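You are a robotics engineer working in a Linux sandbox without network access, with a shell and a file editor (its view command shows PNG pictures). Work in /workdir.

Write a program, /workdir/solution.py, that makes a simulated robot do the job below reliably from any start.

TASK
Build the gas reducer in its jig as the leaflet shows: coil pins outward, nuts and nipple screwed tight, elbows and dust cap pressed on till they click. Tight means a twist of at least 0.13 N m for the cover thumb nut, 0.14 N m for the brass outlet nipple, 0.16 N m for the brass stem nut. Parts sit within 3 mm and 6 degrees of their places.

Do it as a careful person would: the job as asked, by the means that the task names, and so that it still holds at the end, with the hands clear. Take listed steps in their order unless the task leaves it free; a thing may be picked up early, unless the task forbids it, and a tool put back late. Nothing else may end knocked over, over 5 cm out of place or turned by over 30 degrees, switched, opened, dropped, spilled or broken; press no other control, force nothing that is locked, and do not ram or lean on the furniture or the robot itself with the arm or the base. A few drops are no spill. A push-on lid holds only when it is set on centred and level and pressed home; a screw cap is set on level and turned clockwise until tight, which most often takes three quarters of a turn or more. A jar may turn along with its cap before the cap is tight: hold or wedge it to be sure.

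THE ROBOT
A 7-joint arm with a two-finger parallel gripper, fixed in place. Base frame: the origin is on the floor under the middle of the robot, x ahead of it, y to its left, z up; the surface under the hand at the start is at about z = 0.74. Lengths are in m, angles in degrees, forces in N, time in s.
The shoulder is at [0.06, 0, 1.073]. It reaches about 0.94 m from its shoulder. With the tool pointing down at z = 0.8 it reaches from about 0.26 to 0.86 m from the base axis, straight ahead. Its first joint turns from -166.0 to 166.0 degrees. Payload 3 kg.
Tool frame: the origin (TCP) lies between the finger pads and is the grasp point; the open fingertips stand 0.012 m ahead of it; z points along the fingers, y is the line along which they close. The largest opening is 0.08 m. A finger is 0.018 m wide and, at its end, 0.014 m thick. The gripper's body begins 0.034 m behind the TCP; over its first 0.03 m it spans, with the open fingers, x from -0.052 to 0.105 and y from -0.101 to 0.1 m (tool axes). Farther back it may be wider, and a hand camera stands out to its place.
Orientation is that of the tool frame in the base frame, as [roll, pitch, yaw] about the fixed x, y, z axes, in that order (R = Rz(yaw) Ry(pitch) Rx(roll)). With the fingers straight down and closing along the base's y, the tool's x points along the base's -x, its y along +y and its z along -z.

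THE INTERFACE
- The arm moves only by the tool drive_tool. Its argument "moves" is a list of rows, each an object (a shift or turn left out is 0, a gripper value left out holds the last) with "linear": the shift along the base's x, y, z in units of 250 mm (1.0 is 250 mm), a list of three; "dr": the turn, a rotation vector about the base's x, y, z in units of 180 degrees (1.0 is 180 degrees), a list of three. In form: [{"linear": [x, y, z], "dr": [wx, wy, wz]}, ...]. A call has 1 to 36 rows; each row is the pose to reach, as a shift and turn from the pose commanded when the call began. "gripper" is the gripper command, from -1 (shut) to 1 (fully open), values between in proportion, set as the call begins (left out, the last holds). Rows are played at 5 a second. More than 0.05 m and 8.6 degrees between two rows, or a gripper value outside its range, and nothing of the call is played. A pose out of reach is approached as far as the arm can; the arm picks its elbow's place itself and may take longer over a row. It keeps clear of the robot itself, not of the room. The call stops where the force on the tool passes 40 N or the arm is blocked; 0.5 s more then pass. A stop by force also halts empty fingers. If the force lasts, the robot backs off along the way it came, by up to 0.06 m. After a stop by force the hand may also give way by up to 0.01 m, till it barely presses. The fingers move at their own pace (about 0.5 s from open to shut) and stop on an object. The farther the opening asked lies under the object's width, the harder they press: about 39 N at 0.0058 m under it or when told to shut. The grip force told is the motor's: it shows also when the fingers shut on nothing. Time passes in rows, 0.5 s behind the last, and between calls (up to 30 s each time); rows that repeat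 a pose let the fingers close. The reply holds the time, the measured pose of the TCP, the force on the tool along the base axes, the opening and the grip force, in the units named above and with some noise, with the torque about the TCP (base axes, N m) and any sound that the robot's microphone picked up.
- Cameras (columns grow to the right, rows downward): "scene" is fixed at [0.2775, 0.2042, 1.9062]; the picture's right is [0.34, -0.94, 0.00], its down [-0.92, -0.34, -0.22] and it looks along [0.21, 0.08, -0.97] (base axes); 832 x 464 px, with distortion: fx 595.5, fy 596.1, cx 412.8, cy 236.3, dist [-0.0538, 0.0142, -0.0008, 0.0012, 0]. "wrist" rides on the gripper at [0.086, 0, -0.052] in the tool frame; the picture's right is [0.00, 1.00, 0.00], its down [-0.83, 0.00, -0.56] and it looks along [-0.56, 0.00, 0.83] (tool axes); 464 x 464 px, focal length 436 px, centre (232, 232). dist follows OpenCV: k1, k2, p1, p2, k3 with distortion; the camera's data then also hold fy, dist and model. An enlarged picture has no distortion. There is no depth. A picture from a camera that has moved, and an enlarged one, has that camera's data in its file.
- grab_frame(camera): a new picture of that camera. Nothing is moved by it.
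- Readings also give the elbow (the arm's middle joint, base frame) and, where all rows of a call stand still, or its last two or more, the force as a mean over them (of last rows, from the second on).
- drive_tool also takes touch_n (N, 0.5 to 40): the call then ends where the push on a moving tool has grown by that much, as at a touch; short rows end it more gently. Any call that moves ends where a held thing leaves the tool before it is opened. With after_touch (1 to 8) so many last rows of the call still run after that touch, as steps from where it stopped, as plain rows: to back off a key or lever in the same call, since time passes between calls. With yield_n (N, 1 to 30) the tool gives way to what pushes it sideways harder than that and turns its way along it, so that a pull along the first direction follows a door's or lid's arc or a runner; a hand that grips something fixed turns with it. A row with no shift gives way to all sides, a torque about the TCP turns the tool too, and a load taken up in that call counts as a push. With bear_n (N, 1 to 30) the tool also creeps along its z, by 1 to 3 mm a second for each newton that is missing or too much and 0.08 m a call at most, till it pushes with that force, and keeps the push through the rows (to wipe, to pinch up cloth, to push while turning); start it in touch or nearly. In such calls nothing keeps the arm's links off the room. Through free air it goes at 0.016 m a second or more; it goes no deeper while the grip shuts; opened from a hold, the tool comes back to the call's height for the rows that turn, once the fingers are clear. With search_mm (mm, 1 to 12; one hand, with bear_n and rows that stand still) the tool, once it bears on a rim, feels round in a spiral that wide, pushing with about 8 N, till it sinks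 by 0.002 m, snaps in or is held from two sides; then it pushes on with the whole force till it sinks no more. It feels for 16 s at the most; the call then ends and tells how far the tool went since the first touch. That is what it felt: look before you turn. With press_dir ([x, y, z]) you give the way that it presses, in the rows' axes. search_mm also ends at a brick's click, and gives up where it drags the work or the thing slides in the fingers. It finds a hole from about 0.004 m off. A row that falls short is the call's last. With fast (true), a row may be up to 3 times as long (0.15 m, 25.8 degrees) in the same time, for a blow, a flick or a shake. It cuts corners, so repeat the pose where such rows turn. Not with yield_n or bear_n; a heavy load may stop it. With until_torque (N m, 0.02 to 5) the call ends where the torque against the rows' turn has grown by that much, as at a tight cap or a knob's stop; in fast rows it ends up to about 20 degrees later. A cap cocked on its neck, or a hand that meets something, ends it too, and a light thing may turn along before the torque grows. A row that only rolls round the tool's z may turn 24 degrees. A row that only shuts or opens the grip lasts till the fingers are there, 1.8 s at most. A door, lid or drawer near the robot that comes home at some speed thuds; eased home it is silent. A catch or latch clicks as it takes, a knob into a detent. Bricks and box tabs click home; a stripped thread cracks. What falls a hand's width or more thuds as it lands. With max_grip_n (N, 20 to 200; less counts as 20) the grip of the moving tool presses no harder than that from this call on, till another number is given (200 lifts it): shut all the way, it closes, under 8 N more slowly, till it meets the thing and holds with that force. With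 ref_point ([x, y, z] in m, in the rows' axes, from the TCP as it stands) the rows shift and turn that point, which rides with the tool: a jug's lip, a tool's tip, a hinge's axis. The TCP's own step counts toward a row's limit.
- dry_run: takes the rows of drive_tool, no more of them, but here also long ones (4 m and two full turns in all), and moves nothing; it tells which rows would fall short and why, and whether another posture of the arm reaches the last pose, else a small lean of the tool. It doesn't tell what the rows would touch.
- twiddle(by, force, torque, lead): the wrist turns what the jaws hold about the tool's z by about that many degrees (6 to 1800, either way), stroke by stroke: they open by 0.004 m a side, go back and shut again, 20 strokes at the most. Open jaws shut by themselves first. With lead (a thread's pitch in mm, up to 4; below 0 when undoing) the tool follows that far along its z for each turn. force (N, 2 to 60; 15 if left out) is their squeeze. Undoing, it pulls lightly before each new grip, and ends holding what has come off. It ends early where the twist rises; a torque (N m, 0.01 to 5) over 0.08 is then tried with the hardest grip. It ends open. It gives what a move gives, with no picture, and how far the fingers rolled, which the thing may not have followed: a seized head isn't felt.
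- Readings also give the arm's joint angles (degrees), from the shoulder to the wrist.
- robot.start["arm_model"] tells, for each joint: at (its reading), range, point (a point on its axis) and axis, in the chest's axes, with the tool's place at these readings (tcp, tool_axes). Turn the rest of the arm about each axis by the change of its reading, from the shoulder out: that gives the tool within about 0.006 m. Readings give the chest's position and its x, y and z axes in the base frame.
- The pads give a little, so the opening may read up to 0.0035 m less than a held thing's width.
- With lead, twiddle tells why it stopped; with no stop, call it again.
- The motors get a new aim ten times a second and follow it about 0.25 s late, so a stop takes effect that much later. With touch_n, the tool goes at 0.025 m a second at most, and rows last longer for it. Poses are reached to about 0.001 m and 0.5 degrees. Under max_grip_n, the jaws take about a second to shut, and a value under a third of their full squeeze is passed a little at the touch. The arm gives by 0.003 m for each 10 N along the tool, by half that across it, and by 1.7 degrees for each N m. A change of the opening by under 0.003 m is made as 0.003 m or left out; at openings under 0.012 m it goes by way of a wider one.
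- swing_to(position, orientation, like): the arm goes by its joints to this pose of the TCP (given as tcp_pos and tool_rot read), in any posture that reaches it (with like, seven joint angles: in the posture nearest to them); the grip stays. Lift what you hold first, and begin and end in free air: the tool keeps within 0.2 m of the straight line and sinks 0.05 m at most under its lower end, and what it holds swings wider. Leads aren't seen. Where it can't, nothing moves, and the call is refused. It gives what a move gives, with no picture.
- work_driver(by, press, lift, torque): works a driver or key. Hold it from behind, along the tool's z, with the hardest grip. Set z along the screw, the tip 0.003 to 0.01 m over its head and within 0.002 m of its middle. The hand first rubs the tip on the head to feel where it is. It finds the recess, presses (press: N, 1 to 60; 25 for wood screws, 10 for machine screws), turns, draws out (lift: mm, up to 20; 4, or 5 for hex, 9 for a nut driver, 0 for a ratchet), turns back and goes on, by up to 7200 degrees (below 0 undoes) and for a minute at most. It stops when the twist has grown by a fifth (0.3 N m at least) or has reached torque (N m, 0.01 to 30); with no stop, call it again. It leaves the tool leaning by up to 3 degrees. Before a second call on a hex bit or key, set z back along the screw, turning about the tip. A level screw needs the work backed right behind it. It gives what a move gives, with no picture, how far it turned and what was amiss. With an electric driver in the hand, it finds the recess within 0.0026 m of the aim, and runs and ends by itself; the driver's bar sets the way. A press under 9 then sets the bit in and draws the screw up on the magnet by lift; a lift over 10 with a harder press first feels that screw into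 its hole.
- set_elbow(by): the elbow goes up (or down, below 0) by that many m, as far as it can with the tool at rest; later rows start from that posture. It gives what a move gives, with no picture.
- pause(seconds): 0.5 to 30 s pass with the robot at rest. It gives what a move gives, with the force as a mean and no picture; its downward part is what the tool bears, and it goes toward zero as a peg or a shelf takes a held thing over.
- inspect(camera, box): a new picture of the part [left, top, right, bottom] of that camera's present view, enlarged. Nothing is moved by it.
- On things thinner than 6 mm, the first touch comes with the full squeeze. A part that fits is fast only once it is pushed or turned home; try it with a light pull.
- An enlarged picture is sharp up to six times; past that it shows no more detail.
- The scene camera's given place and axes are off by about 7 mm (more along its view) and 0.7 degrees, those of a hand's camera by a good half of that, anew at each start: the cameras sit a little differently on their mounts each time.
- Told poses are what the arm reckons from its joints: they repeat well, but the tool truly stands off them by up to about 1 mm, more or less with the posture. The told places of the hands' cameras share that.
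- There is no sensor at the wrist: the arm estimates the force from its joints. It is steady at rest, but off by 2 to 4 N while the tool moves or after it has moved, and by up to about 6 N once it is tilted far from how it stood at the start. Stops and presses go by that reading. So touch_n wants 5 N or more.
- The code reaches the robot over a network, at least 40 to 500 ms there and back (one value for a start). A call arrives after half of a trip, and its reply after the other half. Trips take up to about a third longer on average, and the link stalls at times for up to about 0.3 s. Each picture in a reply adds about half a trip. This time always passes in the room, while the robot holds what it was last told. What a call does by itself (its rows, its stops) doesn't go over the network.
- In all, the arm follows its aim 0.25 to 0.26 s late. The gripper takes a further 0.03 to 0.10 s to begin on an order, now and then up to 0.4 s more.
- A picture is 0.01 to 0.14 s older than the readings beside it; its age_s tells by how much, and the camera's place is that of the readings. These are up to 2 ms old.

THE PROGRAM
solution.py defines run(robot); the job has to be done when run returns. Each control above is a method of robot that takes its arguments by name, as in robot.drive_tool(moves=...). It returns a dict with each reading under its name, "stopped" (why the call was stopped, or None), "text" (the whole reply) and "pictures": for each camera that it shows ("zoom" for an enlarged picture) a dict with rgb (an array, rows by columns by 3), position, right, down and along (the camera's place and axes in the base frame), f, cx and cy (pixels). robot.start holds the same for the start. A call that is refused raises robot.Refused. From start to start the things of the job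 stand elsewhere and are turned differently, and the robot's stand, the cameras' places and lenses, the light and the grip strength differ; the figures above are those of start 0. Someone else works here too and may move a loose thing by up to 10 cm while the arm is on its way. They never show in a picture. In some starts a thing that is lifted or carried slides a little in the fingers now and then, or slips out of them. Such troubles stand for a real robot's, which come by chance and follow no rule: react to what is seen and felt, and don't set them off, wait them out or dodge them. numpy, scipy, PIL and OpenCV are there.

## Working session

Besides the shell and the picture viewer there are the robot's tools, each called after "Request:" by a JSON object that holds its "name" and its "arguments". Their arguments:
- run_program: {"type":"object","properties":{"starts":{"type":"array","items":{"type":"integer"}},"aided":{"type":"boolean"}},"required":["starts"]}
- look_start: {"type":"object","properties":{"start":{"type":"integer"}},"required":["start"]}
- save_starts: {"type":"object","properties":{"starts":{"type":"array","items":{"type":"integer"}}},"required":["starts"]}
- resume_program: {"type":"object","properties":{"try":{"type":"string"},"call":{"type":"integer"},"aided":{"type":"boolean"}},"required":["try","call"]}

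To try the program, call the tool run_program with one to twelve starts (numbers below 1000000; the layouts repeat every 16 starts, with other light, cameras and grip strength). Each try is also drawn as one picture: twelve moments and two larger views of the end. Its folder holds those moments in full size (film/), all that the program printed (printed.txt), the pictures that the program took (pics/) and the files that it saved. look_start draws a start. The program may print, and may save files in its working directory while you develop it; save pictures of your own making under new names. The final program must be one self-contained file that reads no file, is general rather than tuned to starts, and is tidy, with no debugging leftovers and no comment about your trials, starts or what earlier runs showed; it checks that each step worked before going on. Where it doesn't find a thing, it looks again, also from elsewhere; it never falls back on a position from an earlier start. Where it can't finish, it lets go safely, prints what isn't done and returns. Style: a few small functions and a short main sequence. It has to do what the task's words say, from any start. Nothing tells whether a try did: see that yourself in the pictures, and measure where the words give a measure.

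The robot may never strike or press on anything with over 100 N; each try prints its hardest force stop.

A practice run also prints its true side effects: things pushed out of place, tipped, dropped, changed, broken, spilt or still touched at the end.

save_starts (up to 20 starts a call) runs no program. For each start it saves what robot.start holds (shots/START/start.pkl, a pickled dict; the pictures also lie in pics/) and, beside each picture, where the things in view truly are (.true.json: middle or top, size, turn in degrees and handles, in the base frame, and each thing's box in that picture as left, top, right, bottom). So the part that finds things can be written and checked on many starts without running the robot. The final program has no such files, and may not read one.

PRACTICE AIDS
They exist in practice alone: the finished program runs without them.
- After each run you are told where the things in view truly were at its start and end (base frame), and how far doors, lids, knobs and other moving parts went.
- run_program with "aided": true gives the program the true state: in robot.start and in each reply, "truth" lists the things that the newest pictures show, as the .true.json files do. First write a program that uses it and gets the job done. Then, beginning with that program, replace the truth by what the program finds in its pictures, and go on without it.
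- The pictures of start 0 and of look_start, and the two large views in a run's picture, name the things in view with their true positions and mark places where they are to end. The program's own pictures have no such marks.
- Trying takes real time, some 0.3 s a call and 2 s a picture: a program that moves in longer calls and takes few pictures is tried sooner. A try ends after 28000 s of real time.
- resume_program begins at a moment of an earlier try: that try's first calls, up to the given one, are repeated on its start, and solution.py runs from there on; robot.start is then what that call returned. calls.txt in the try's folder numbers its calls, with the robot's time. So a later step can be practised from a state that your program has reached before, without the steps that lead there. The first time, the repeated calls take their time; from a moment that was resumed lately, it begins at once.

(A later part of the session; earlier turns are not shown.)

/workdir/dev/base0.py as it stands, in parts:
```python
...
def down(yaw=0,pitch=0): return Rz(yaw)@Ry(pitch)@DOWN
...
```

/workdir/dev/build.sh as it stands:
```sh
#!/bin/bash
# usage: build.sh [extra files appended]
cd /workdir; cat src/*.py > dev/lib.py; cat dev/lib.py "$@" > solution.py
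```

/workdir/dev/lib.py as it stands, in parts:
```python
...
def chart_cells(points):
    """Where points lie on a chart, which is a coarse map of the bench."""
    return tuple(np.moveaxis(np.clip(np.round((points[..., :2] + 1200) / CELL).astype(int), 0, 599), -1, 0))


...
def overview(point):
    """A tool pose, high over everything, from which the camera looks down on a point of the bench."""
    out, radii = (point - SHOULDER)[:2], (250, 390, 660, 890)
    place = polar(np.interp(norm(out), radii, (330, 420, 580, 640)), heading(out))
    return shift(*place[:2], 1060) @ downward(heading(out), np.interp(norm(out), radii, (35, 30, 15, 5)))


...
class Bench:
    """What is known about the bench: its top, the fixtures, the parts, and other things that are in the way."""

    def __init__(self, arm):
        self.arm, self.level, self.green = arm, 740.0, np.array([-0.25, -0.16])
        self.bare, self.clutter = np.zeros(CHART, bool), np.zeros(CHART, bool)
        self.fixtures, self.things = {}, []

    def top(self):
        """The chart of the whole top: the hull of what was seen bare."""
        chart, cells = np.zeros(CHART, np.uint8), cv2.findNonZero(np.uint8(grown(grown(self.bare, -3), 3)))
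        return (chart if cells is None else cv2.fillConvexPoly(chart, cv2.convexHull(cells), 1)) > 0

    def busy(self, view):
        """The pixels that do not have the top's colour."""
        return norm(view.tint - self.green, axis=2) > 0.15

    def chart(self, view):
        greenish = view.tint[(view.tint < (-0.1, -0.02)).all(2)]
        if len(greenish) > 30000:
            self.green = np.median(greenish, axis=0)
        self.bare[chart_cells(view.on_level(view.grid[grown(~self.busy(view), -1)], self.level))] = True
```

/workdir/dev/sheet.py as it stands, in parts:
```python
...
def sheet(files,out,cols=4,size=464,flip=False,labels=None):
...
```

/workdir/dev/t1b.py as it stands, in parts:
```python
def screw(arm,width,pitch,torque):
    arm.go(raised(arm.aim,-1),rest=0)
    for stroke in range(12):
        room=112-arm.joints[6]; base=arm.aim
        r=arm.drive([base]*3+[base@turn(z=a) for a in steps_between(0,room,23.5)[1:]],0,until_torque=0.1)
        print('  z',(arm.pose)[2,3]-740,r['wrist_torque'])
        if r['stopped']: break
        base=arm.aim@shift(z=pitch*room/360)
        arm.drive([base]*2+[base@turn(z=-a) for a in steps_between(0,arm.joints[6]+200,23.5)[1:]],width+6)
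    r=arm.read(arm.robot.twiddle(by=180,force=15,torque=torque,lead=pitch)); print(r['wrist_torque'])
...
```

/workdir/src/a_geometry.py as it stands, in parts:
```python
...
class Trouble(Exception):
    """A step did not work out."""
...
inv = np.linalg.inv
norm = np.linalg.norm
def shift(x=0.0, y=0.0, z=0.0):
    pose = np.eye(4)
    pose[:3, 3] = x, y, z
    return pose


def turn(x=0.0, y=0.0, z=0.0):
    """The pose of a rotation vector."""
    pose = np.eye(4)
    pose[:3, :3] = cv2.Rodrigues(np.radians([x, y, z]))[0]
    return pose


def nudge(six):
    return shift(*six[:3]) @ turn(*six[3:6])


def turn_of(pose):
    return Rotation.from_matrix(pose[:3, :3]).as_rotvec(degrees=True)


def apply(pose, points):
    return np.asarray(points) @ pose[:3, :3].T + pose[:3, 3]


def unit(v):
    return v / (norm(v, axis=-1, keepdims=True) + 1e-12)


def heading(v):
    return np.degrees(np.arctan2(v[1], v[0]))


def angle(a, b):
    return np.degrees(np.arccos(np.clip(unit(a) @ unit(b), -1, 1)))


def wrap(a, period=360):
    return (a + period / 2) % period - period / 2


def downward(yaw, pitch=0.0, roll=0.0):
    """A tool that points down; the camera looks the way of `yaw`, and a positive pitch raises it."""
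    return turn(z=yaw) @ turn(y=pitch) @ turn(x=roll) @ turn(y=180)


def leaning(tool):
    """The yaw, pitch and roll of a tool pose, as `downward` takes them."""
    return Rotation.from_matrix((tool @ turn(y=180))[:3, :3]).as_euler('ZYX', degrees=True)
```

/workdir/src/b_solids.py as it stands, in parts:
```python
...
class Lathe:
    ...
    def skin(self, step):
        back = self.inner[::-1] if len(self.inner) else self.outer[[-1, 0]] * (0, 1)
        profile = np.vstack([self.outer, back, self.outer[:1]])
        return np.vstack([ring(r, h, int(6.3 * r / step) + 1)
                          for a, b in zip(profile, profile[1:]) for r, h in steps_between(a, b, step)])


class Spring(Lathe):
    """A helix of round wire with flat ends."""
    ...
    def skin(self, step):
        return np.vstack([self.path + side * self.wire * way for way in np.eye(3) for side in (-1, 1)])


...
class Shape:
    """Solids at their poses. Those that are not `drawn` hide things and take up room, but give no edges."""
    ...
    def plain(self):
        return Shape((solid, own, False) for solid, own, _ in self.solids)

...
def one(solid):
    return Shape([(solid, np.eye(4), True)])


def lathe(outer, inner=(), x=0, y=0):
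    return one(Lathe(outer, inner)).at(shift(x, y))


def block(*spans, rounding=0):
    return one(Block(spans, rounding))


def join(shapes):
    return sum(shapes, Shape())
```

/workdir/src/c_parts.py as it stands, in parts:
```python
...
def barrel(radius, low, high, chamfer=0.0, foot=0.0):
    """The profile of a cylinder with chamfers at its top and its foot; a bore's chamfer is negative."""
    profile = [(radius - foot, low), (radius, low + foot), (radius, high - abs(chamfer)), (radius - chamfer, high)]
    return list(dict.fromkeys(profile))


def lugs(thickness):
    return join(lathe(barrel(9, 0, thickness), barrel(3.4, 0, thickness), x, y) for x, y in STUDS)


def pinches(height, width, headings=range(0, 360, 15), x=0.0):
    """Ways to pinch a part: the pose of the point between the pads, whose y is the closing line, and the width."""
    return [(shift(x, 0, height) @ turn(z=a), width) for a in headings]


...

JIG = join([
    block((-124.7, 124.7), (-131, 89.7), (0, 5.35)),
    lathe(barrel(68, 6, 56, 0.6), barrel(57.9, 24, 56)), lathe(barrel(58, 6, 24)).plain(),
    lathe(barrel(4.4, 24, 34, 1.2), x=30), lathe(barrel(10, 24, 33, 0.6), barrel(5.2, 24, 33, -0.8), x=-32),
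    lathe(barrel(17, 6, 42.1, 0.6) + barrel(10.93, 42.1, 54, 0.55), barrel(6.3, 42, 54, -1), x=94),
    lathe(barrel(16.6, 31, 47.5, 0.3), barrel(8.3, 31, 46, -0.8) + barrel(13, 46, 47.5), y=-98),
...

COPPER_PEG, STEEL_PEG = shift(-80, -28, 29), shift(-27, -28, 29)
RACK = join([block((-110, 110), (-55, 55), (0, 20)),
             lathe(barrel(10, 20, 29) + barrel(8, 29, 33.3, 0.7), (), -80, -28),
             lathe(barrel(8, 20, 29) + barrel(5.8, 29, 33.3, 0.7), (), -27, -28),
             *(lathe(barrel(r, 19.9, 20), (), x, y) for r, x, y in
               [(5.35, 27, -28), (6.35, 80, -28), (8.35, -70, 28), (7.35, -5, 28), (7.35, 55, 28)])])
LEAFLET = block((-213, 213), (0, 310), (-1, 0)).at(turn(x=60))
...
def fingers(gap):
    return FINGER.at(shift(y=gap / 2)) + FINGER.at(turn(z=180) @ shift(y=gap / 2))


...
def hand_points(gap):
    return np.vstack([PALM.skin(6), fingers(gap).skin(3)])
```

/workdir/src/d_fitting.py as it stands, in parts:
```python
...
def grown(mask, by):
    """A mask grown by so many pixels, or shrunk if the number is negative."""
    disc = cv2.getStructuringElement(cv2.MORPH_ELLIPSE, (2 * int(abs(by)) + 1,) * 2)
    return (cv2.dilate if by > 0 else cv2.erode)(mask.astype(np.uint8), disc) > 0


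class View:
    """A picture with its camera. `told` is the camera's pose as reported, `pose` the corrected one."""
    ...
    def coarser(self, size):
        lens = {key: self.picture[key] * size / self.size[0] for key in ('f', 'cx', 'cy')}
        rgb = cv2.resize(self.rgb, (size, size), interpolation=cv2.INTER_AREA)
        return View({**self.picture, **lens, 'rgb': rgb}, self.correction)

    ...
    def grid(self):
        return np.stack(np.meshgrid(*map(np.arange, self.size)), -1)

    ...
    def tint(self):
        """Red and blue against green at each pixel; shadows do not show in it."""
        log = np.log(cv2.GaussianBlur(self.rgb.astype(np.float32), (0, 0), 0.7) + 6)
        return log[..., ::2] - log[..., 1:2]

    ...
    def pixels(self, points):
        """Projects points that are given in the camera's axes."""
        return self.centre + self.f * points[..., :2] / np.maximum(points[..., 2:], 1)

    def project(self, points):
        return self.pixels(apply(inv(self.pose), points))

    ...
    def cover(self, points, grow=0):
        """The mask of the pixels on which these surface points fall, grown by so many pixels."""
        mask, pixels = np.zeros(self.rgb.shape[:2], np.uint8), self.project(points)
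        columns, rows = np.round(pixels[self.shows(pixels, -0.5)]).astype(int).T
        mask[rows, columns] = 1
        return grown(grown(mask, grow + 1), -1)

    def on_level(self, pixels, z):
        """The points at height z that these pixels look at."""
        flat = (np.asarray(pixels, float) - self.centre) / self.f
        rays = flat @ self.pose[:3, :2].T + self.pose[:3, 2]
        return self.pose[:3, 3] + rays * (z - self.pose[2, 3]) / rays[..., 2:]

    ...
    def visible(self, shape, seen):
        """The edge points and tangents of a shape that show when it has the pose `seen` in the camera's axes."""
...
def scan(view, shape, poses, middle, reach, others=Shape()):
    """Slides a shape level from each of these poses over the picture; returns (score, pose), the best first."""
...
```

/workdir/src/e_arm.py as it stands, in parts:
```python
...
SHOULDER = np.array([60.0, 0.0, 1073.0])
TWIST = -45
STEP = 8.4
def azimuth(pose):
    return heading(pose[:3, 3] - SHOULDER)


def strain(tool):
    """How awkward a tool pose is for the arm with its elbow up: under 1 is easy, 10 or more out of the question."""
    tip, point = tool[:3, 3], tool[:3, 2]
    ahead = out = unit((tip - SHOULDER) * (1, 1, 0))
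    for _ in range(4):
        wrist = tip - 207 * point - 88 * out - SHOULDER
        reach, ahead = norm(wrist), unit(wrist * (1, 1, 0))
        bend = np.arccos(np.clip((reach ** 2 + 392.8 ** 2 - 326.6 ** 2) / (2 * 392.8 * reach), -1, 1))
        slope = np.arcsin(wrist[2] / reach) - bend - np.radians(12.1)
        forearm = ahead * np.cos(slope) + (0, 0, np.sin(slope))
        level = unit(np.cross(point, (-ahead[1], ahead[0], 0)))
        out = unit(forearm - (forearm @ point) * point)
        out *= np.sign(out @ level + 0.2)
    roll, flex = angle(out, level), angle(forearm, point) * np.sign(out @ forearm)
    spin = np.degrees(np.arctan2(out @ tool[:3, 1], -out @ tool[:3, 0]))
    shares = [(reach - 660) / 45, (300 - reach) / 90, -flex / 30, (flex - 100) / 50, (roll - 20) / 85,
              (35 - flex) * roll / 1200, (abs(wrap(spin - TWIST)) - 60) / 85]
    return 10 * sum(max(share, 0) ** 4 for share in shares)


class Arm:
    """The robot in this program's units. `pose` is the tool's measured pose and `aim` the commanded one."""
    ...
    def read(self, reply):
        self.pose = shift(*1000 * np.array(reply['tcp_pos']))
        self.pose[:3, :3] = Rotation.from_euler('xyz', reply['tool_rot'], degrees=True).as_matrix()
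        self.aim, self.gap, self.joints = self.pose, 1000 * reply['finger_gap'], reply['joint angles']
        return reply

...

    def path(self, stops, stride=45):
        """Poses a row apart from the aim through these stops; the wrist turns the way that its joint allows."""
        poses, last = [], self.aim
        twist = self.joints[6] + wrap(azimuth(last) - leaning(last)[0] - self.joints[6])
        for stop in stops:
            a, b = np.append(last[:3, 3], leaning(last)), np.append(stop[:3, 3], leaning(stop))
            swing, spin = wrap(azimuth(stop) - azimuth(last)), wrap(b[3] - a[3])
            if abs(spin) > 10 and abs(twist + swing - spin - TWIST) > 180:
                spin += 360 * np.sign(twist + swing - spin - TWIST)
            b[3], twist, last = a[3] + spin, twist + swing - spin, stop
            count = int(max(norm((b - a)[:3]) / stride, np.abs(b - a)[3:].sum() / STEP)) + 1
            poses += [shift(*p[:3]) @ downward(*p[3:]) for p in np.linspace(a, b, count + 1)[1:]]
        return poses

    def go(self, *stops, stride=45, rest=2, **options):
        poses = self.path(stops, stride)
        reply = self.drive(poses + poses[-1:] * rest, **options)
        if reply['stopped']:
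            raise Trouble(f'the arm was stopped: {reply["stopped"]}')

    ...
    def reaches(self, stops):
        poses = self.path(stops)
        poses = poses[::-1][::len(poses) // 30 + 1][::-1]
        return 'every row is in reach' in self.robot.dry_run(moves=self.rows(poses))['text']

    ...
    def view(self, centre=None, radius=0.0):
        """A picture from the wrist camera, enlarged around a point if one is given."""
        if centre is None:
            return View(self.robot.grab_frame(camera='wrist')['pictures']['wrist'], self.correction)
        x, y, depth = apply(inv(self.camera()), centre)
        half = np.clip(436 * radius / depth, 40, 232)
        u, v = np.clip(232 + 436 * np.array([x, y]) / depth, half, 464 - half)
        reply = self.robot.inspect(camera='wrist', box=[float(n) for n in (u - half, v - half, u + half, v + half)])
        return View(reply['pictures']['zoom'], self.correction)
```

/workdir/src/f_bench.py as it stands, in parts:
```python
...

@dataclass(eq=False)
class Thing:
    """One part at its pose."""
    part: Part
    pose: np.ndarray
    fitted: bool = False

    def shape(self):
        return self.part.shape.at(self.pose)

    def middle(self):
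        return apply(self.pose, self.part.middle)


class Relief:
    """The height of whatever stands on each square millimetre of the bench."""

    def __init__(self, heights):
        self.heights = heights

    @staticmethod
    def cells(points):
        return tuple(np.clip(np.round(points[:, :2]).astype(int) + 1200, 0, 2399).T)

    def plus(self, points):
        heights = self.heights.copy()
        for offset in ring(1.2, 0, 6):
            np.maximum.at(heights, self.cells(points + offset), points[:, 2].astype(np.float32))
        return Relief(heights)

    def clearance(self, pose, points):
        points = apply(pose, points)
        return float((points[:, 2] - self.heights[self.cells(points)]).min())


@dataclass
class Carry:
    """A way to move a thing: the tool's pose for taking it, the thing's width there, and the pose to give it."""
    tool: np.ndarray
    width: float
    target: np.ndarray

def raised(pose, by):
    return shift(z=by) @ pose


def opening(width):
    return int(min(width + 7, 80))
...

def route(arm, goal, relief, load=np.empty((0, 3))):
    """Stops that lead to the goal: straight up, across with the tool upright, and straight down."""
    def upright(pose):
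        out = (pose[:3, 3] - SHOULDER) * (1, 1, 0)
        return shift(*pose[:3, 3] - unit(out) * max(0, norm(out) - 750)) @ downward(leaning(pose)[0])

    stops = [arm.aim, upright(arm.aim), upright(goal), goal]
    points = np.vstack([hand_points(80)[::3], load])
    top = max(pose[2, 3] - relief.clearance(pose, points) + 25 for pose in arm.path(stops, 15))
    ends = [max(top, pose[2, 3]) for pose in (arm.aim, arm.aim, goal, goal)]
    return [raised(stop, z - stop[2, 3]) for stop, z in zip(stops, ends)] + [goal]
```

View /workdir/pics/a.png

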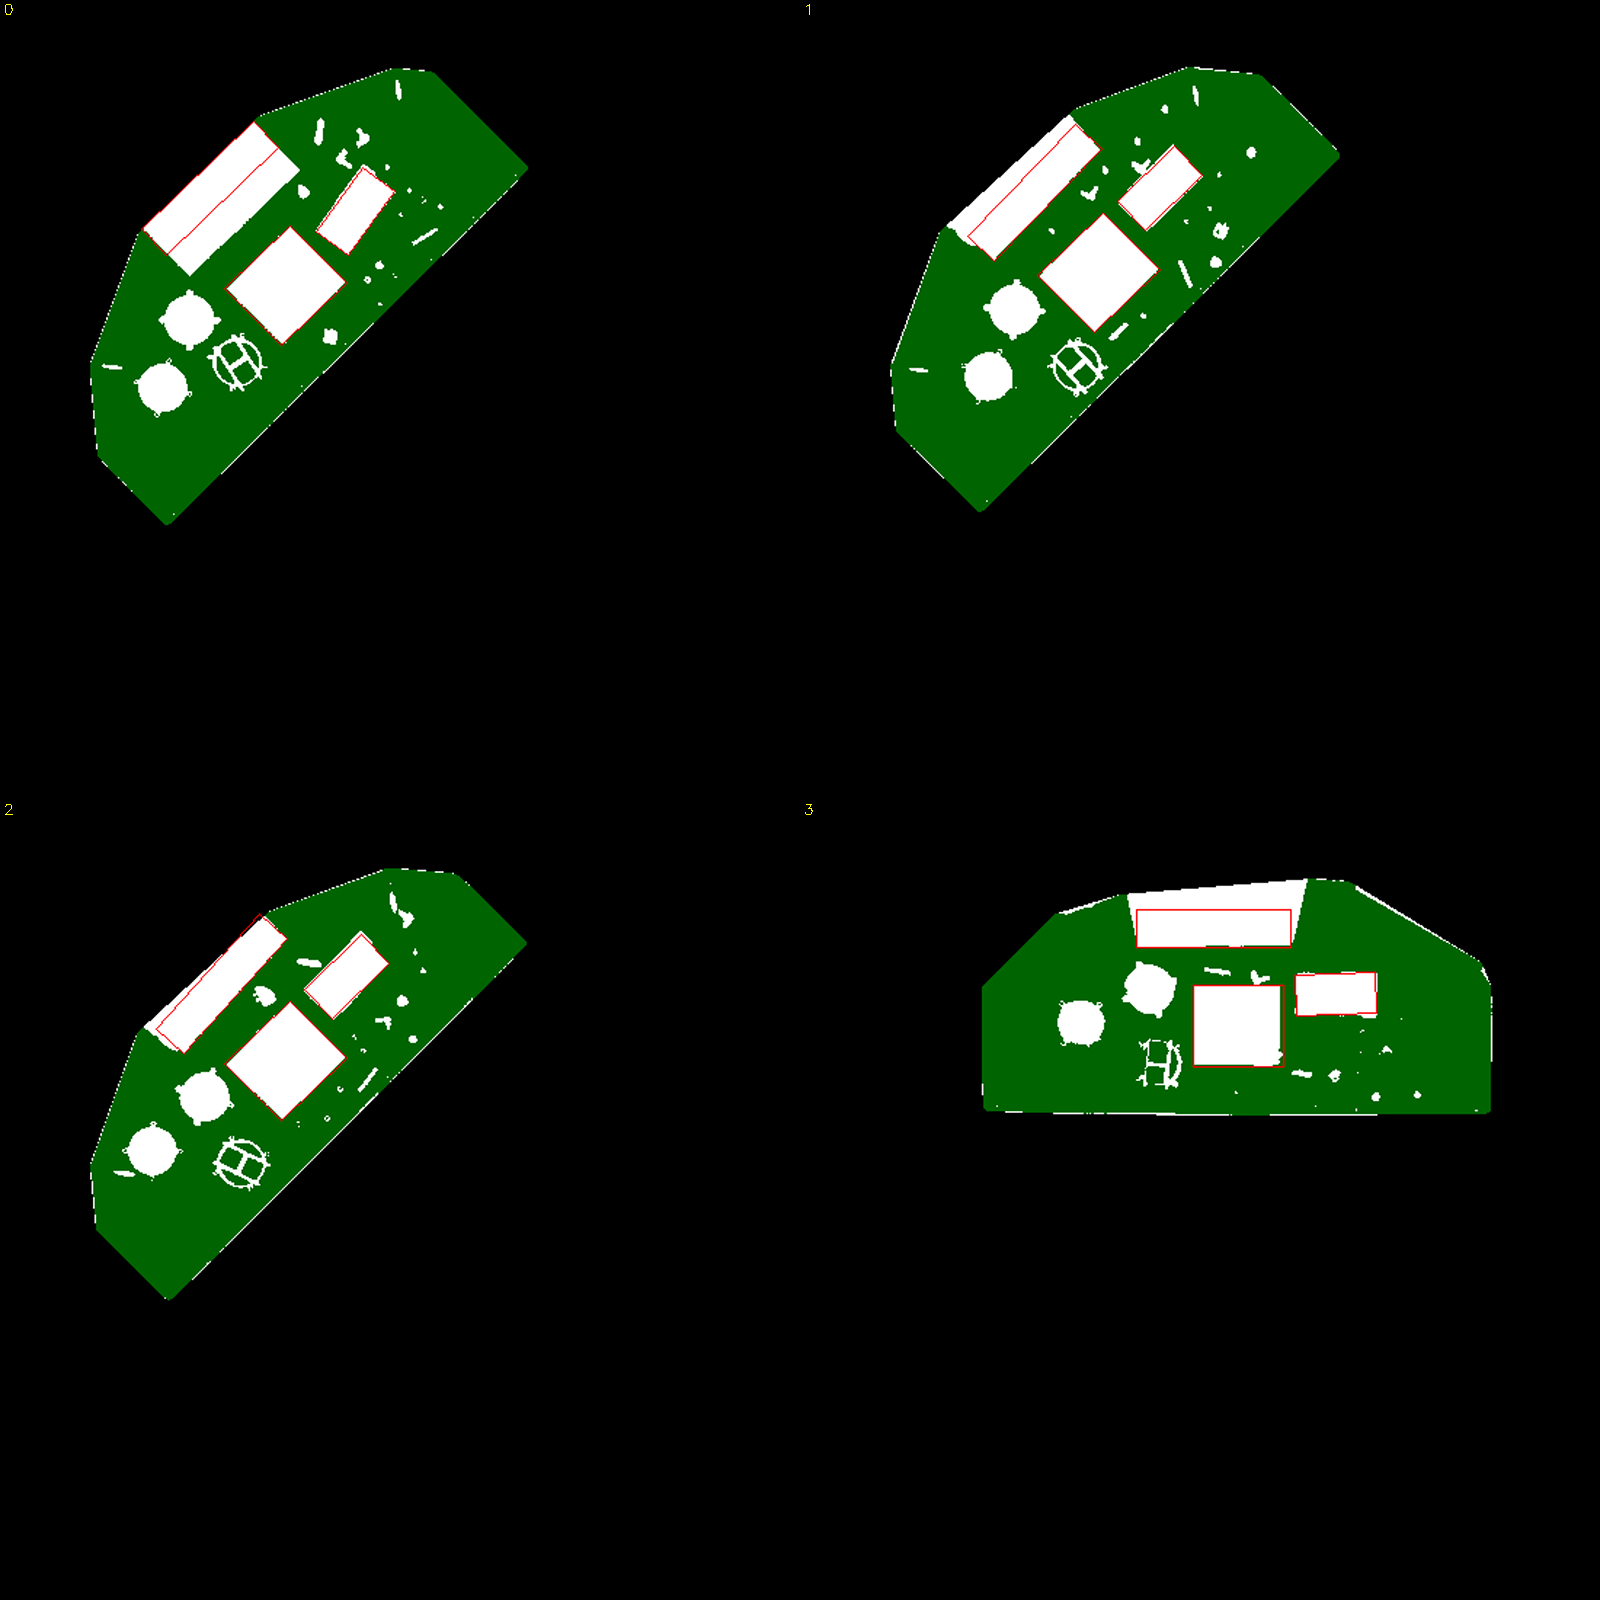

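```bash
cd /workdir && python - <<'E'
p='src/c_parts.py'; s=open(p).read()
a=s.index('@dataclass(eq=False)\nclass Part'); b=s.index('JIG = join([')
s=s[:a]+'''@dataclass(eq=False)
class Part:
    """A kind of part. Its frame stands on the middle of its foot, as it sits in the finished reducer.

    It looks the same after a turn by `period` about its z; `lying` are the other ways that it can come to rest.
    """
    name: str
    shape: Shape
    colour: str
    pinches: list
    period: int = 15
    lying: list = field(default_factory=list)

    def __post_init__(self):
        self.points = self.shape.skin(1.2)
        low, high = self.points.min(0), self.points.max(0)
        self.middle, self.height = (low + high) / 2, high[2]
        self.radius = norm(self.points - self.middle, axis=1).max()
        self.coiled = isinstance(self.shape.solids[0][0], Spring)
        turned = [way @ shift(*-self.middle) for way in [np.eye(4)] + self.lying]
        self.rests = [raised(way, -apply(way, self.points)[:, 2].min()) for way in turned]


# Tints against that of the bench top.
COLOURS = {'brass': (0.35, -0.3), 'grey': (0.24, 0.12), 'blue': (-0.24, 0.38), 'cream': (0.29, -0.05),
           'orange': (0.87, -0.35), 'red': (1.3, 0.1), 'copper': (0.7, -0.25)}
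STUDS = [(-53.03, 53.03), (53.03, -53.03), (53.03, 53.03), (-53.03, -53.03)]
ON_SIDE, ON_HEAD = turn(y=90), turn(y=180)
BARB = [point for h in (20.8, 26.8, 32.8) for point in [(7.4, h), (8.2, h), (8.2, h + 1.4), (7.4, h + 1.4)]]

NARROW_SPRING = Part('narrow spring', one(Spring(5.95, 17.8, 5, 0.8, 0.57)), 'grey', pinches(13, 13.5), lying=[ON_SIDE])
WIDE_SPRING = Part('wide spring', one(Spring(8.55, 20, 4, 0.85, 0.55)), 'grey', pinches(14, 18.8), lying=[ON_SIDE])
SEAT = Part('valve seat', lathe(barrel(5, 0, 8.2, 0, 0.8) + barrel(8, 8.2, 17.3, 0.8, 0.8), barrel(2.35, 17.2, 17.3)),
            'brass', pinches(13.5, 16), lying=[turn(y=69), ON_SIDE, ON_HEAD])
LEVER = Part('lever', block((-39.8, 39.8), (-5.6, 5.6), (0, 8)) + lathe(barrel(2.55, 8, 12, 0.5))
             + lathe(barrel(1.35, -13.2, 13.2)).at(shift(-10, 0, 4) @ turn(x=90)),
             'brass', pinches(4.5, 11.2, (0, 180), x=12), 360)
GASKET = Part('gasket', lathe(barrel(68, 0, 1.5), barrel(57.5, 0, 1.5)) + lugs(1.5), 'cream',
              [(turn(z=a) @ shift(0, 62.75, 0.75) @ turn(z=flip), 10.5) for a in (0, 90, 180, 270) for flip in (0, 180)], 90)
GASKET.rests.append(shift(z=12))
DIAPHRAGM = Part('diaphragm', lathe(barrel(68, 0, 1.7) + barrel(35.8, 1.7, 2.9) + barrel(6.5, 2.9, 15, 1)) + lugs(1.7),
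                 'orange', pinches(10, 13, range(45, 360, 90)), 90)
COVER = Part('cover', lathe(barrel(68, 0, 3.3) + [(60, 3.3)]) + lathe([(60, 3.3), (42, 12), (16, 15.6)]).plain()
             + lathe(barrel(16, 15.6, 27.6, 1.2) + barrel(11.1, 27.6, 28)) + lugs(3.3),
             'grey', pinches(22.5, 32, range(45, 360, 90)), 90)
THUMB_NUT = Part('thumb nut', lathe(barrel(7.2, 0, 5) + barrel(10, 5, 16, 0.6, 0.6), barrel(3.3, 0, 16)),
                 'grey', pinches(11, 20), lying=[ON_SIDE, ON_HEAD])
STRAINER = Part('strainer', lathe(barrel(6, 0, 30, 1.1, 1.1)), 'brass', pinches(25, 12), lying=[ON_SIDE])
COPPER_WASHER = Part('copper washer', lathe(barrel(12.5, 0, 1.8, 0.4, 0.4), barrel(8.54, 0, 1.8)), 'copper', pinches(0.9, 25))
STEEL_WASHER = Part('steel washer', lathe(barrel(12, 0, 1.8, 0.4, 0.4), barrel(6.33, 0, 1.8)), 'grey', pinches(0.9, 24))
CAP = Part('dust cap', lathe(barrel(14.5, 0, 21, 0.7) + barrel(14.5, 21, 23.5, 0.7, 0.7), barrel(11.2, 0, 18)),
           'red', pinches(16, 29), lying=[ON_SIDE, ON_HEAD])
NIPPLE = Part('nipple', lathe(barrel(7.85, 0, 11.4, 0, 0.8) + barrel(10.2, 11.4, 19.9) + barrel(7.95, 19.9, 54)
                              + [(8.7, 57), (8.7, 59.5), (7.8, 61.5)], barrel(5.7, 0, 61.5)),
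              'brass', pinches(42, 15.9), lying=[turn(y=92)])
ELBOW = Part('elbow', lathe(barrel(7, 0, 4.5, 0, 0.8) + barrel(7, 6.4, 12) + barrel(11, 12, 42, 2, 2))
             + lathe([(7.4, 8)] + BARB + barrel(7.4, 35, 36, 1), barrel(5.4, 15, 36)).at(shift(z=30) @ turn(y=90)),
             'grey', pinches(36, 22, (0, 180)) + pinches(30, 47, (90, 270), x=12.5), 360,
             [turn(y=4) @ turn(x=90), turn(y=4) @ turn(x=-90)])
COIL = Part('coil', block((-20, 20), (-18, 18), (0, 38.9), rounding=3.8) + lathe(barrel(11.5, 38.9, 39), barrel(6.1, 38.9, 39))
            + join(block((-31, -20), span, (28, 28.8)) for span in ((-11, -5), (5, 11))),
            'blue', pinches(30, 36, (0, 180)), 360)
STEM_NUT = Part('stem nut', lathe(barrel(8.2, 0, 5) + barrel(12, 5, 16, 0.6, 0.6), barrel(4.3, 0, 16)),
                'brass', pinches(11, 24), lying=[ON_SIDE, ON_HEAD])
PARTS = [NARROW_SPRING, WIDE_SPRING, SEAT, LEVER, GASKET, DIAPHRAGM, COVER, THUMB_NUT, STRAINER, COPPER_WASHER,
         STEEL_WASHER, CAP, NIPPLE, ELBOW, COIL, STEM_NUT]

'''+s[b:]
s=s.replace("COPPER_PEG, STEEL_PEG = shift(-80, -28, 29), shift(-27, -28, 29)\n","PEGS = {COPPER_WASHER: shift(-80, -28, 29), STEEL_WASHER: shift(-27, -28, 29)}\n")
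open(p,'w').write(s)

p='src/a_geometry.py'; s=open(p).read()
s=s.replace('''def turn_of(pose):''','''def raised(pose, by):
    return shift(z=by) @ pose


def turn_of(pose):''')
open(p,'w').write(s)
p='src/f_bench.py'; s=open(p).read()
s=s.replace('''def raised(pose, by):
    return shift(z=by) @ pose


''','')
s=s.replace('''    fitted: bool = False
''','''    match: float = 1.0
    fitted: bool = False
''')
s=s.replace('''    def middle(self):''','''    def points(self):
        return apply(self.pose, self.part.points)

    def middle(self):''')
a=s.index('def route(')
s=s[:a]+'''def route(arm, goal, relief, load=np.empty((0, 3))):
    """Stops that lead to the goal: straight up, across, and straight down. A wrist that has to spin does so upright."""
    def upright(pose):
        out = (pose[:3, 3] - SHOULDER) * (1, 1, 0)
        return shift(*pose[:3, 3] - unit(out) * max(0, norm(out) - 750)) @ downward(leaning(pose)[0])

    spins = abs(wrap(twist(goal) - twist(arm.aim))) > 30
    stops = [arm.aim, upright(arm.aim), upright(goal), goal] if spins else [arm.aim, goal]
    points = np.vstack([hand_points(80)[::3], load])
    top = max(pose[2, 3] - relief.clearance(pose, points) + 25 for pose in arm.path(stops, 15))
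    return [raised(stop, max(0, top - stop[2, 3])) for stop in stops] + [goal]
'''
open(p,'w').write(s)

p='src/e_arm.py'; s=open(p).read()
s=s.replace('''def strain(tool):''','''def twist(tool):
    """About where the wrist's last joint stands for this tool pose."""
    return azimuth(tool) - leaning(tool)[0]


def polar(radius, bearing, z=0.0):
    """A point given by its distance and direction from the arm's first axis."""
    return apply(shift(*SHOULDER[:2]) @ turn(z=bearing), (radius, 0, z))


def strain(tool):''')
a=s.index('    def path('); b=s.index('    def go(')
s=s[:a]+'''    def path(self, stops, stride=45):
        """Poses a row apart from the aim through these stops, around the robot; the wrist turns as its joint allows."""
        def numbers(pose):
            return np.array([norm((pose[:3, 3] - SHOULDER)[:2]), azimuth(pose), pose[2, 3], *leaning(pose)])

        poses, a = [], numbers(self.aim)
        wrist = self.joints[6] + wrap(twist(self.aim) - self.joints[6])
        for stop in stops:
            step = numbers(stop) - a
            step[3] = wrap(step[3])
            if abs(step[3]) > 10 and abs(over := wrist + step[1] - step[3] - TWIST) > 180:
                step[3] += 360 * np.sign(over)
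            length = norm([step[0], np.radians(step[1]) * (a[0] + max(step[0], 0)), step[2]])
            count = int(max(length / stride, np.abs(step[3:]).sum() / STEP)) + 1
            poses += [shift(*polar(*p[:3])) @ downward(*p[3:]) for p in np.linspace(a, a + step, count + 1)[1:]]
            wrist, a = wrist + step[1] - step[3], a + step
        return poses

'''+s[b:]
open(p,'w').write(s)
E
cat > src/g_seeing.py <<'E'


# ---------------------------------------------------------------- finding things

CELL = 4
CHART = (600, 600)
SPOTS = [polar(radius, bearing) for radius, step in ((390, 32), (660, 22)) for bearing in range(-130, 140, step)]


def chart_cells(points):
    """Where points lie on a chart, which is a coarse map of the bench."""
    return tuple(np.moveaxis(np.clip((points[..., :2] + 1200) // CELL, 0, 599).astype(int), -1, 0))


def chart_point(cell):
    return np.append((np.array(cell) + 0.5) * CELL - 1200, 0)


def overview(point):
    """A tool pose, high over everything, from which the camera looks down on a point of the bench."""
    out, radii = (point - SHOULDER)[:2], (250, 390, 660, 890)
    place = polar(np.interp(norm(out), radii, (330, 420, 580, 640)), heading(out), 1060)
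    return shift(*place) @ downward(heading(out), np.interp(norm(out), radii, (35, 30, 15, 5)))


def patches(mask, least):
    """The connected patches of a mask that have at least so many pixels, the largest first."""
    _, labels, stats, _ = cv2.connectedComponentsWithStats(mask.astype(np.uint8))
    return [labels == i for i in np.argsort(-stats[:, 4]) if i and stats[i, 4] >= least]


def best_rectangle(bare, length, width, open_side=False):
    """The pose of the rectangle on a chart that is least bare inside and most bare around; its +y side may be open."""
    found, (x, y) = [], (np.indices((131, 131)) - 65) * CELL
    for yaw in range(0, 360 if open_side else 180, 2):
        u, v, _ = np.moveaxis(apply(turn(z=-yaw), np.stack([x, y, 0 * x], -1)), -1, 0)
        beyond = np.maximum(abs(u) - length / 2, abs(v) - width / 2)
        inside, rim = (beyond < 0) & (beyond > -25), (beyond >= 0) & (beyond < 12) & ((v < 0) | (not open_side))
        score = cv2.filter2D(np.float32(bare), -1, rim / rim.sum() - inside / inside.sum())
        found.append((score.max(), yaw, chart_point(np.unravel_index(score.argmax(), CHART))))
    _, yaw, middle = max(found, key=lambda triple: triple[0])
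    return shift(*middle) @ turn(z=yaw)


def overlay(view, patch, thing, reach):
    """Slides a thing level to where it best fills a patch of the picture; returns how well, and the thing there."""
    scale = view.scale(thing.middle())
    mask = view.cover(apply(thing.pose, thing.part.shape.skin(round(min(0.9 / scale, 1.2), 1) + 0.1)))
    padded = np.pad(np.float32(patch), span := int(reach * scale) + 1)
    inside, around = (cv2.matchTemplate(padded, np.float32(m), cv2.TM_CCORR) for m in (mask, grown(mask, 5 * scale) & ~mask))
    score = inside / (mask.sum() + around + 1)
    step = np.array(cv2.minMaxLoc(score)[3]) - span
    moved = view.on_level(view.project(thing.middle()) + step, thing.middle()[2]) - thing.middle()
    return float(score.max()), Thing(thing.part, shift(*moved) @ thing.pose)


def guesses(view, patch, level):
    """Things that would make about this patch in the picture, each with how well it fills it, the best first."""
    pixel, radius = cv2.minEnclosingCircle(np.float32(view.grid[patch]))
    radius /= view.scale(view.on_level(pixel, level))
    found = []
    for part in PARTS:
        tinted = norm(view.tint[patch] - view.green - COLOURS[part.colour], axis=1) < 0.1 + 0.25 * norm(COLOURS[part.colour])
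        for rest in part.rests if tinted.mean() > 0.2 and 0.4 < part.radius / radius < 1.9 else ():
            at = view.on_level(pixel, level + apply(rest, part.middle)[2])
            period = part.period if abs(rest[2, 2]) > 0.99 and not part.coiled else 360
            for sector in range(0, period, 90):
                yaws = range(sector, min(period, sector + 90), 6 if part.radius > 30 else 15)
                things = [Thing(part, shift(*at[:2], level) @ turn(z=yaw) @ rest) for yaw in yaws]
                found.append(max((overlay(view, patch, thing, 0.6 * radius) for thing in things), key=lambda pair: pair[0]))
    return sorted(found, key=lambda pair: -pair[0])


def settle(view, thing, reach, others):
    """Fits a thing that rests within reach of its pose to the picture; returns it with the share of edges that match."""
    part, small = thing.part, view.coarser(160)
    centre = shift(*thing.middle())
    poses = [centre @ turn(z=a) @ inv(centre) @ thing.pose for a in (0, -5, 5)]
    if part.coiled:
        poses = [thing.pose @ turn(z=a) for a in range(0, 360, 20)]
    found = scan(small, part.shape, poses, part.middle, reach, others)
    pose = found[0][1] if found else thing.pose
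    return Thing(part, *measure(view, part.shape, pose, shift(*apply(pose, part.middle)), (1, 1, 0.1, 0.01, 0.01, 4), others))


class Bench:
    """What is known about the bench: its top, the fixtures, the parts, and other things that are in the way."""

    def __init__(self, arm):
        self.arm, self.level, self.green = arm, 740.0, np.array([-0.25, -0.16])
        self.bare, self.clutter = np.zeros(CHART, bool), np.zeros(CHART, bool)
        self.fixtures, self.things = {}, []

    def top(self):
        """The chart of the whole top: the hull of what was seen bare."""
        chart, cells = np.zeros(CHART, np.uint8), cv2.findNonZero(np.uint8(grown(grown(self.bare, -3), 3)))
        return (chart if cells is None else cv2.fillConvexPoly(chart, cv2.convexHull(cells), 1)) > 0

    def shapes(self, without=None):
        return join([shape.at(pose) for shape, pose in self.fixtures.items()]
                    + [thing.shape() for thing in self.things if thing is not without])

    def hiding(self, without=None):
        return self.shapes(without) + fingers(self.arm.gap).at(self.arm.pose)

    def relief(self, without=None):
        ground = np.kron(np.float32(self.level + 40 * self.clutter), np.ones((CELL, CELL), np.float32))
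        return Relief(ground).plus(self.shapes(without).skin(1.2))

    def travel(self, goal, load=np.empty((0, 3)), relief=None, gap=None):
        self.arm.go(*route(self.arm, goal, relief or self.relief(), load), gap=gap)

    def busy(self, view):
        """The pixels that do not have the top's colour."""
        view.green = self.green
        return norm(view.tint - self.green, axis=2) > 0.15

    def strange(self, view):
        """The pixels on the top that show something other than the top itself and the known things."""
        ground = view.on_level(view.grid, self.level)
        scale = view.scale(view.on_level(view.centre, self.level))
        known = view.cover(self.shapes().skin(1.2), 2.5 * scale + 1) | view.cover(LEAFLET.at(self.fixtures[LEAFLET]).skin(1.2), 10 * scale)
        return self.busy(view) & grown(self.top(), -2)[chart_cells(ground)] & ~known

    def chart(self, view):
        greenish = view.tint[(view.tint < (-0.1, -0.02)).all(2)]
        if len(greenish) > 30000:
            self.green = np.median(greenish, axis=0)
        self.bare[chart_cells(view.on_level(view.grid[grown(~self.busy(view), -2)], self.level))] = True
        return view

    def sweep(self, spots):
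        """Goes over those spots that lie on or near the top, always to the nearest, and yields a picture of each."""
        spots = [(spot, overview(spot)) for spot in spots]
        while True:
            near = grown(self.top(), 20)
            choice = [i for i, (spot, _) in enumerate(spots) if near[chart_cells(spot)] or not near.any()]
            if not choice:
                return
            self.travel(spots.pop(min(choice, key=lambda i: norm((spots[i][1] - self.arm.pose)[:3, 3])))[1], gap=80)
            yield self.chart(self.arm.view())

    def locate(self, shape, outline, turns, views):
        """The pose of a fixture whose base plate has about this outline on the chart."""
        plate = shape.solids[0][0]
        middle = (plate.low + plate.high) / 2
        view = min(views, key=lambda v: norm(v.project(raised(outline, self.level)[:3, 3]) - v.centre))
        poses = [raised(outline, self.level) @ turn(z=a + b) @ shift(*-middle[:2]) for a in turns for b in (-3, 0, 3)]
        pose = scan(view, shape, poses, middle, 15)[0][1]
        return measure(view, shape, pose, pose, (2, 2, 0.1, 0.01, 0.01, 2))

    def calibrate(self):
        """Fits the jig's pose and the camera's true place on the hand to pictures of the jig from all sides."""
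        arm, jig, views = self.arm, self.fixtures[JIG], []
        for yaw, pitch in ((0, 30), (-75, 0), (45, 0), (165, 0)):
            tool = downward(azimuth(jig) + yaw, pitch)
            self.travel(shift(*apply(jig, (0, -20, 40)) - apply(tool @ arm.mount, (0, -25, 270))) @ tool)
            views.append(arm.view())
        sights = [(v, JIG, lambda x, v=v: inv(v.told @ nudge(x[6:])) @ jig @ nudge(x)) for v in views]
        x, match = fit(sights, (5, 5, 5, 0.2, 0.2, 2, 3, 3, 4, 0.4, 0.4, 0.4), (5, 4, 3, 2, 1.4, 1, 0.6, 0.4, 0.3))
        if match < 0.3:
            raise Trouble('the jig does not look as it should')
        self.fixtures[JIG], arm.correction = jig @ nudge(x), nudge(x[6:])
        self.level = self.fixtures[JIG][2, 3]

    def find_fixtures(self, views):
        self.fixtures[LEAFLET] = raised(best_rectangle(self.bare, 426, 100, True), self.level) @ shift(y=-52)
        self.fixtures[RACK], _ = self.locate(RACK, best_rectangle(self.bare, 220, 110), (0, 180), views)
        self.fixtures[JIG], _ = self.locate(JIG, best_rectangle(self.bare, 249, 221), (0, 90, 180, 270), views)

    def recognise(self, centre, radius):
        """The part that lies about this point, from an enlarged picture; None if nothing there is one."""
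        view = self.arm.view(centre, radius + 8)
        small = view.coarser(112)
        strange = self.strange(small)
        near = norm(small.grid - small.project(centre), axis=2) < (radius + 3) * small.scale(centre)
        if (strange & near).sum() < 20:
            return None
        found, best = guesses(small, strange & near, self.level), []
        for fill, guess in found[:8]:
            if fill > max(0.4, found[0][0] - 0.2):
                thing = settle(view, guess, 2, self.hiding())
                thing.match *= overlay(small, strange, thing, 0)[0]
                best.append(thing)
        return max((thing for thing in best if thing.match > 0.15), key=lambda thing: thing.match, default=None)

    def take_stock(self, view):
        """Forgets the things that have gone from this picture, and makes out the new ones."""
        open_view = ~view.cover(fingers(self.arm.gap).at(self.arm.pose).skin(0.3), 14)
        whole, bare = grown(np.pad(open_view, 1), -4)[1:-1, 1:-1], open_view & ~grown(self.busy(view), 2)
        self.things = [thing for thing in self.things if thing.fitted or not
                       (bare & (mask := view.cover(thing.points()))).sum() > 0.4 * mask.sum() + 20]
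        strange, ground = self.strange(view) & open_view, view.on_level(view.grid, self.level)
        waiting = grown(strange, 1)
        while found := patches(waiting, 90):
            pixel, radius = cv2.minEnclosingCircle(np.float32(view.grid[found[0]]))
            centre = view.on_level(pixel, self.level + 8)
            radius /= view.scale(centre)
            thing = self.recognise(centre, radius) if radius < 110 and whole[found[0]].all() else None
            if thing:
                self.things.append(thing)
                strange &= ~view.cover(thing.points(), 4)
            rest = grown(strange, 1) & found[0]
            waiting = waiting & ~found[0] | (rest if thing and rest.sum() < 0.8 * found[0].sum() else False)
        self.clutter[chart_cells(ground[open_view])] = False
        for patch in patches(strange, 90):
            self.clutter[chart_cells(ground[patch])] = True

    def survey(self):
        """Finds the fixtures, learns how the camera sits, and takes stock of the parts."""
        self.chart(self.arm.view())
        views = list(self.sweep(SPOTS))
        self.find_fixtures(views)
        self.calibrate()
        self.bare[:] = False
        views, jig = [self.chart(View(view.picture, self.arm.correction)) for view in views], self.fixtures[JIG]
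        self.find_fixtures(views)
        self.fixtures[JIG] = jig
        self.things += [Thing(part, self.fixtures[RACK] @ peg) for part, peg in PEGS.items()]
        for view in self.sweep(SPOTS):
            self.take_stock(view)
E
cat > dev/hooks.py <<'E'


# ======== dev hooks
import pickle, time
np.set_printoptions(precision=2, suppress=True, linewidth=200)
_n=[0]; PICS=[]; LOUD=[True]
def _overlay(view,shape,pose,im,col):
    seen=inv(view.pose)@pose
    p,t=view.visible(shape,seen)
    if len(p):
      for u in view.pixels(apply(seen,p)): cv2.circle(im,tuple(np.round(u*8).astype(int)),8,col,-1,cv2.LINE_AA,3)
def _shot(view,shape,pose,others,text):
    _n[0]+=1
    im=np.clip(view.rgb[...,::-1]*1.3,0,255).astype(np.uint8)
    if shape is not None: _overlay(view,shape+others.plain().at(inv(pose)),pose,im,(0,255,255))
    cv2.putText(im,text,(3,456),0,.6,(255,255,255),2); cv2.imwrite(f'm{_n[0]:03d}.jpg',im); return f'm{_n[0]}'
_measure=measure
def measure(view,shape,pose,frame,spread,others=Shape()):
    out,m=_measure(view,shape,pose,frame,spread,others)
    if LOUD[0]:
        D=inv(frame)@out@inv(pose)@frame
        print('  ',_shot(view,shape,out,others,f'{m:.2f}'),'d',D[:3,3],turn_of(D),'match',round(m,2))
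    return out,m
_recognise=Bench.recognise; RECS=[]
def _rec(self,centre,radius):
    LOUD[0]=False; t0=time.process_time(); before=list(self.things)
    t=_recognise(self,centre,radius); LOUD[0]=True
    v=View(PICS[-1],self.arm.correction)
    RECS.append(dict(pic=PICS[-1],centre=centre,radius=radius,things=[(x.part.name,x.pose) for x in before],pose=self.arm.pose,gap=self.arm.gap,green=self.green,top=np.packbits(self.bare),got=t and (t.part.name,t.pose,t.match)))
    m=_shot(v,t and t.part.shape,t and t.pose,Shape(),f'{t.part.name} {t.match:.2f}' if t else 'none')
    print(' rec',m,np.round(centre[:2]),round(radius),t and (t.part.name,round(t.match,2),'tilt',round(angle(t.pose[:3,2],(0,0,1)))),round(time.process_time()-t0,1))
    return t
Bench.recognise=_rec
_fit=fit
def fit(sights,spread,*a):
    x,m=_fit(sights,spread,*a)
    if len(spread)==12: print('calib',x,m); pickle.dump([s[0].picture for s in sights],open('calib.pkl','wb'))
    return x,m
class Spy:
    def __init__(s,r): s.r=r; s.start=r.start; s.Refused=r.Refused; s.n=0; s.t=0
    def __getattr__(s,name):
        def call(**k):
            r=getattr(s.r,name)(**k); s.n+=1
            if name in('inspect','grab_frame'): PICS[:]=PICS[-60:]+list(r['pictures'].values())
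            elif name=='dry_run':
                if 'every row is in reach' not in r['text']: print('    dry',r['text'][:300].replace('\n',' | '))
            else:
                s.t=r['time']
                extra=[l for l in r['text'].split('\n') if l.split(':')[0] not in('time','tcp_pos','tool_rot','contact_force','wrist_torque','finger_gap','gripper_force','joint angles','elbow',"joints allow a turn about the tool's z of",'chest position','chest axes','mean force')]
                extra=list(dict.fromkeys(extra)); o={a:(round(float(b),2) if isinstance(b,float) else b) for a,b in k.items() if a!='moves'}
                if extra or (o and o!={'gripper':1.0}) or VERBOSE: print(f'    #{s.n}',name[:5],o,'t',r['time'],np.array(r['tcp_pos'])*1000,'F',r['contact_force'],'gap',round(r['finger_gap']*1000,1),r['gripper_force'],'j',np.round(r['joint angles']).astype(int),' | '.join(e.replace('the force on the tool changed by as much as was asked; the commanded pose now lies on the row\'s line, as far along as the tool got','TOUCH')[:260] for e in extra))
            return r
        return call
VERBOSE=False
def state(b):
    return dict(fix={n:b.fixtures.get(s) for n,s in (('JIG',JIG),('RACK',RACK),('LEAFLET',LEAFLET))},things=[(t.part.name,t.pose,t.match,t.fitted) for t in b.things],corr=b.arm.correction,mount=b.arm.mount,level=b.level,green=b.green,bare=b.bare,clutter=b.clutter,pose=b.arm.pose,joints=b.arm.joints)
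def quiet(f):
    def run(robot):
        import sys,io,traceback
        out=sys.stdout; log=open('log.txt','w',buffering=1); sys.stdout=log; t0=time.time(); robot=Spy(robot)
        try: f(robot)
        except Exception: traceback.print_exc(file=log); print(traceback.format_exc()[-300:],file=out)
        finally: print('END real',round(time.time()-t0),'cpu',round(time.process_time()),'robot',robot.t); sys.stdout=out; log.close()
    return run
E
cat > dev/t3.py <<'E'
@quiet
def run(robot):
    b=Bench(Arm(robot)); keep=[]
    _c=b.chart
    def chart(v): keep.append(v.picture); return _c(v)
    b.chart=chart
    try: b.survey()
    finally: pickle.dump(dict(state=state(b),recs=RECS,views=keep),open('survey.pkl','wb'))
    print(sorted((t.part.name,round(t.match,2)) for t in b.things))
E
bash dev/build.sh dev/hooks.py dev/t3.py
cat > /tmp/q.py <<'E'
import sys,pickle,time; sys.path.insert(0,'/workdir/dev')
from tools import *
class FA:
    gap=80; correction=np.eye(4)
    def view(s,centre=None,radius=0):
        v=s.v; x,y,depth=apply(inv(v.pose),centre); half=np.clip(436*radius/depth,40,232); u,w=np.clip(232+436*np.array([x,y])/depth,half,464-half); k=232/half
        M=np.array([[k,0,(0.5-(u-half))*k-.5],[0,k,(0.5-(w-half))*k-.5]])
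        return View({**v.picture,'rgb':cv2.warpAffine(v.rgb,M,(464,464),flags=cv2.INTER_CUBIC),'f':v.f*k,'cx':(232-(u-half))*k,'cy':(232-(w-half))*k})
st=pickle.load(open('shots/2/start.pkl','rb')); T=shift(*1000*np.array(st['tcp_pos'])); T[:3,:3]=Rotation.from_euler('xyz',st['tool_rot'],degrees=True).as_matrix(); mount=inv(T)@View(st['pictures']['wrist']).told
ims=[]
for s in (2,):
    P=pickle.load(open(f'runs/012_start{s}/sweep.pkl','rb')); a=FA(); b=Bench(a); V=[View(p) for p in P]
    for v in V: b.chart(v)
    t0=time.time(); b.find_fixtures(V); print(time.time()-t0,[(p[:2,3].round(),heading(p[:3,0]).round()) for p in b.fixtures.values()])
    for v in V[1:10]:
        a.v=v; a.pose=v.told@inv(mount); t0=time.time(); b.take_stock(v); print(round(time.time()-t0,1),[(t.part.name,round(t.match,2)) for t in b.things])
        im=overlay(v,b.hiding(),inv(v.pose)); im[b.strange(v)]=(255,0,255); ims.append(im)
sheet(ims,'pics/a.png',3,464)
E
python /tmp/q.py
```

```text
9.702234745025635 [(array([581., 522.]), np.float64(-46.0)), (array([616., 219.]), np.float64(-36.0)), (array([428., 424.]), np.float64(-45.0))]
5.4 [('lever', 0.23), ('narrow spring', 0.16)]
4.1 [('lever', 0.23), ('narrow spring', 0.16), ('stem nut', 0.23), ('thumb nut', 0.25), ('valve seat', 0.19)]
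1.9 [('lever', 0.23), ('narrow spring', 0.16), ('stem nut', 0.23), ('thumb nut', 0.25), ('valve seat', 0.19), ('coil', 0.21)]
0.1 [('lever', 0.23), ('narrow spring', 0.16), ('stem nut', 0.23), ('thumb nut', 0.25), ('valve seat', 0.19), ('coil', 0.21)]
0.2 [('lever', 0.23), ('narrow spring', 0.16), ('stem nut', 0.23), ('thumb nut', 0.25), ('valve seat', 0.19), ('coil', 0.21)]
13.2 [('lever', 0.23), ('narrow spring', 0.16), ('stem nut', 0.23), ('thumb nut', 0.25), ('valve seat', 0.19), ('coil', 0.21), ('gasket', 0.38), ('diaphragm', 0.34)]
1.5 [('lever', 0.23), ('narrow spring', 0.16), ('stem nut', 0.23), ('thumb nut', 0.25), ('valve seat', 0.19), ('coil', 0.21), ('gasket', 0.38), ('diaphragm', 0.34)]
20.3 [('lever', 0.23), ('narrow spring', 0.16), ('stem nut', 0.23), ('thumb nut', 0.25), ('valve seat', 0.19), ('coil', 0.21), ('gasket', 0.38), ('diaphragm', 0.34), ('nipple', 0.15), ('wide spring', 0.25), ('thumb nut', 0.15), ('strainer', 0.16)]
4.4 [('lever', 0.23), ('narrow spring', 0.16), ('stem nut', 0.23), ('thumb nut', 0.25), ('valve seat', 0.19), ('coil', 0.21), ('gasket', 0.38), ('diaphragm', 0.34), ('nipple', 0.15), ('wide spring', 0.25), ('thumb nut', 0.15), ('strainer', 0.16), ('thumb nut', 0.2)]
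```

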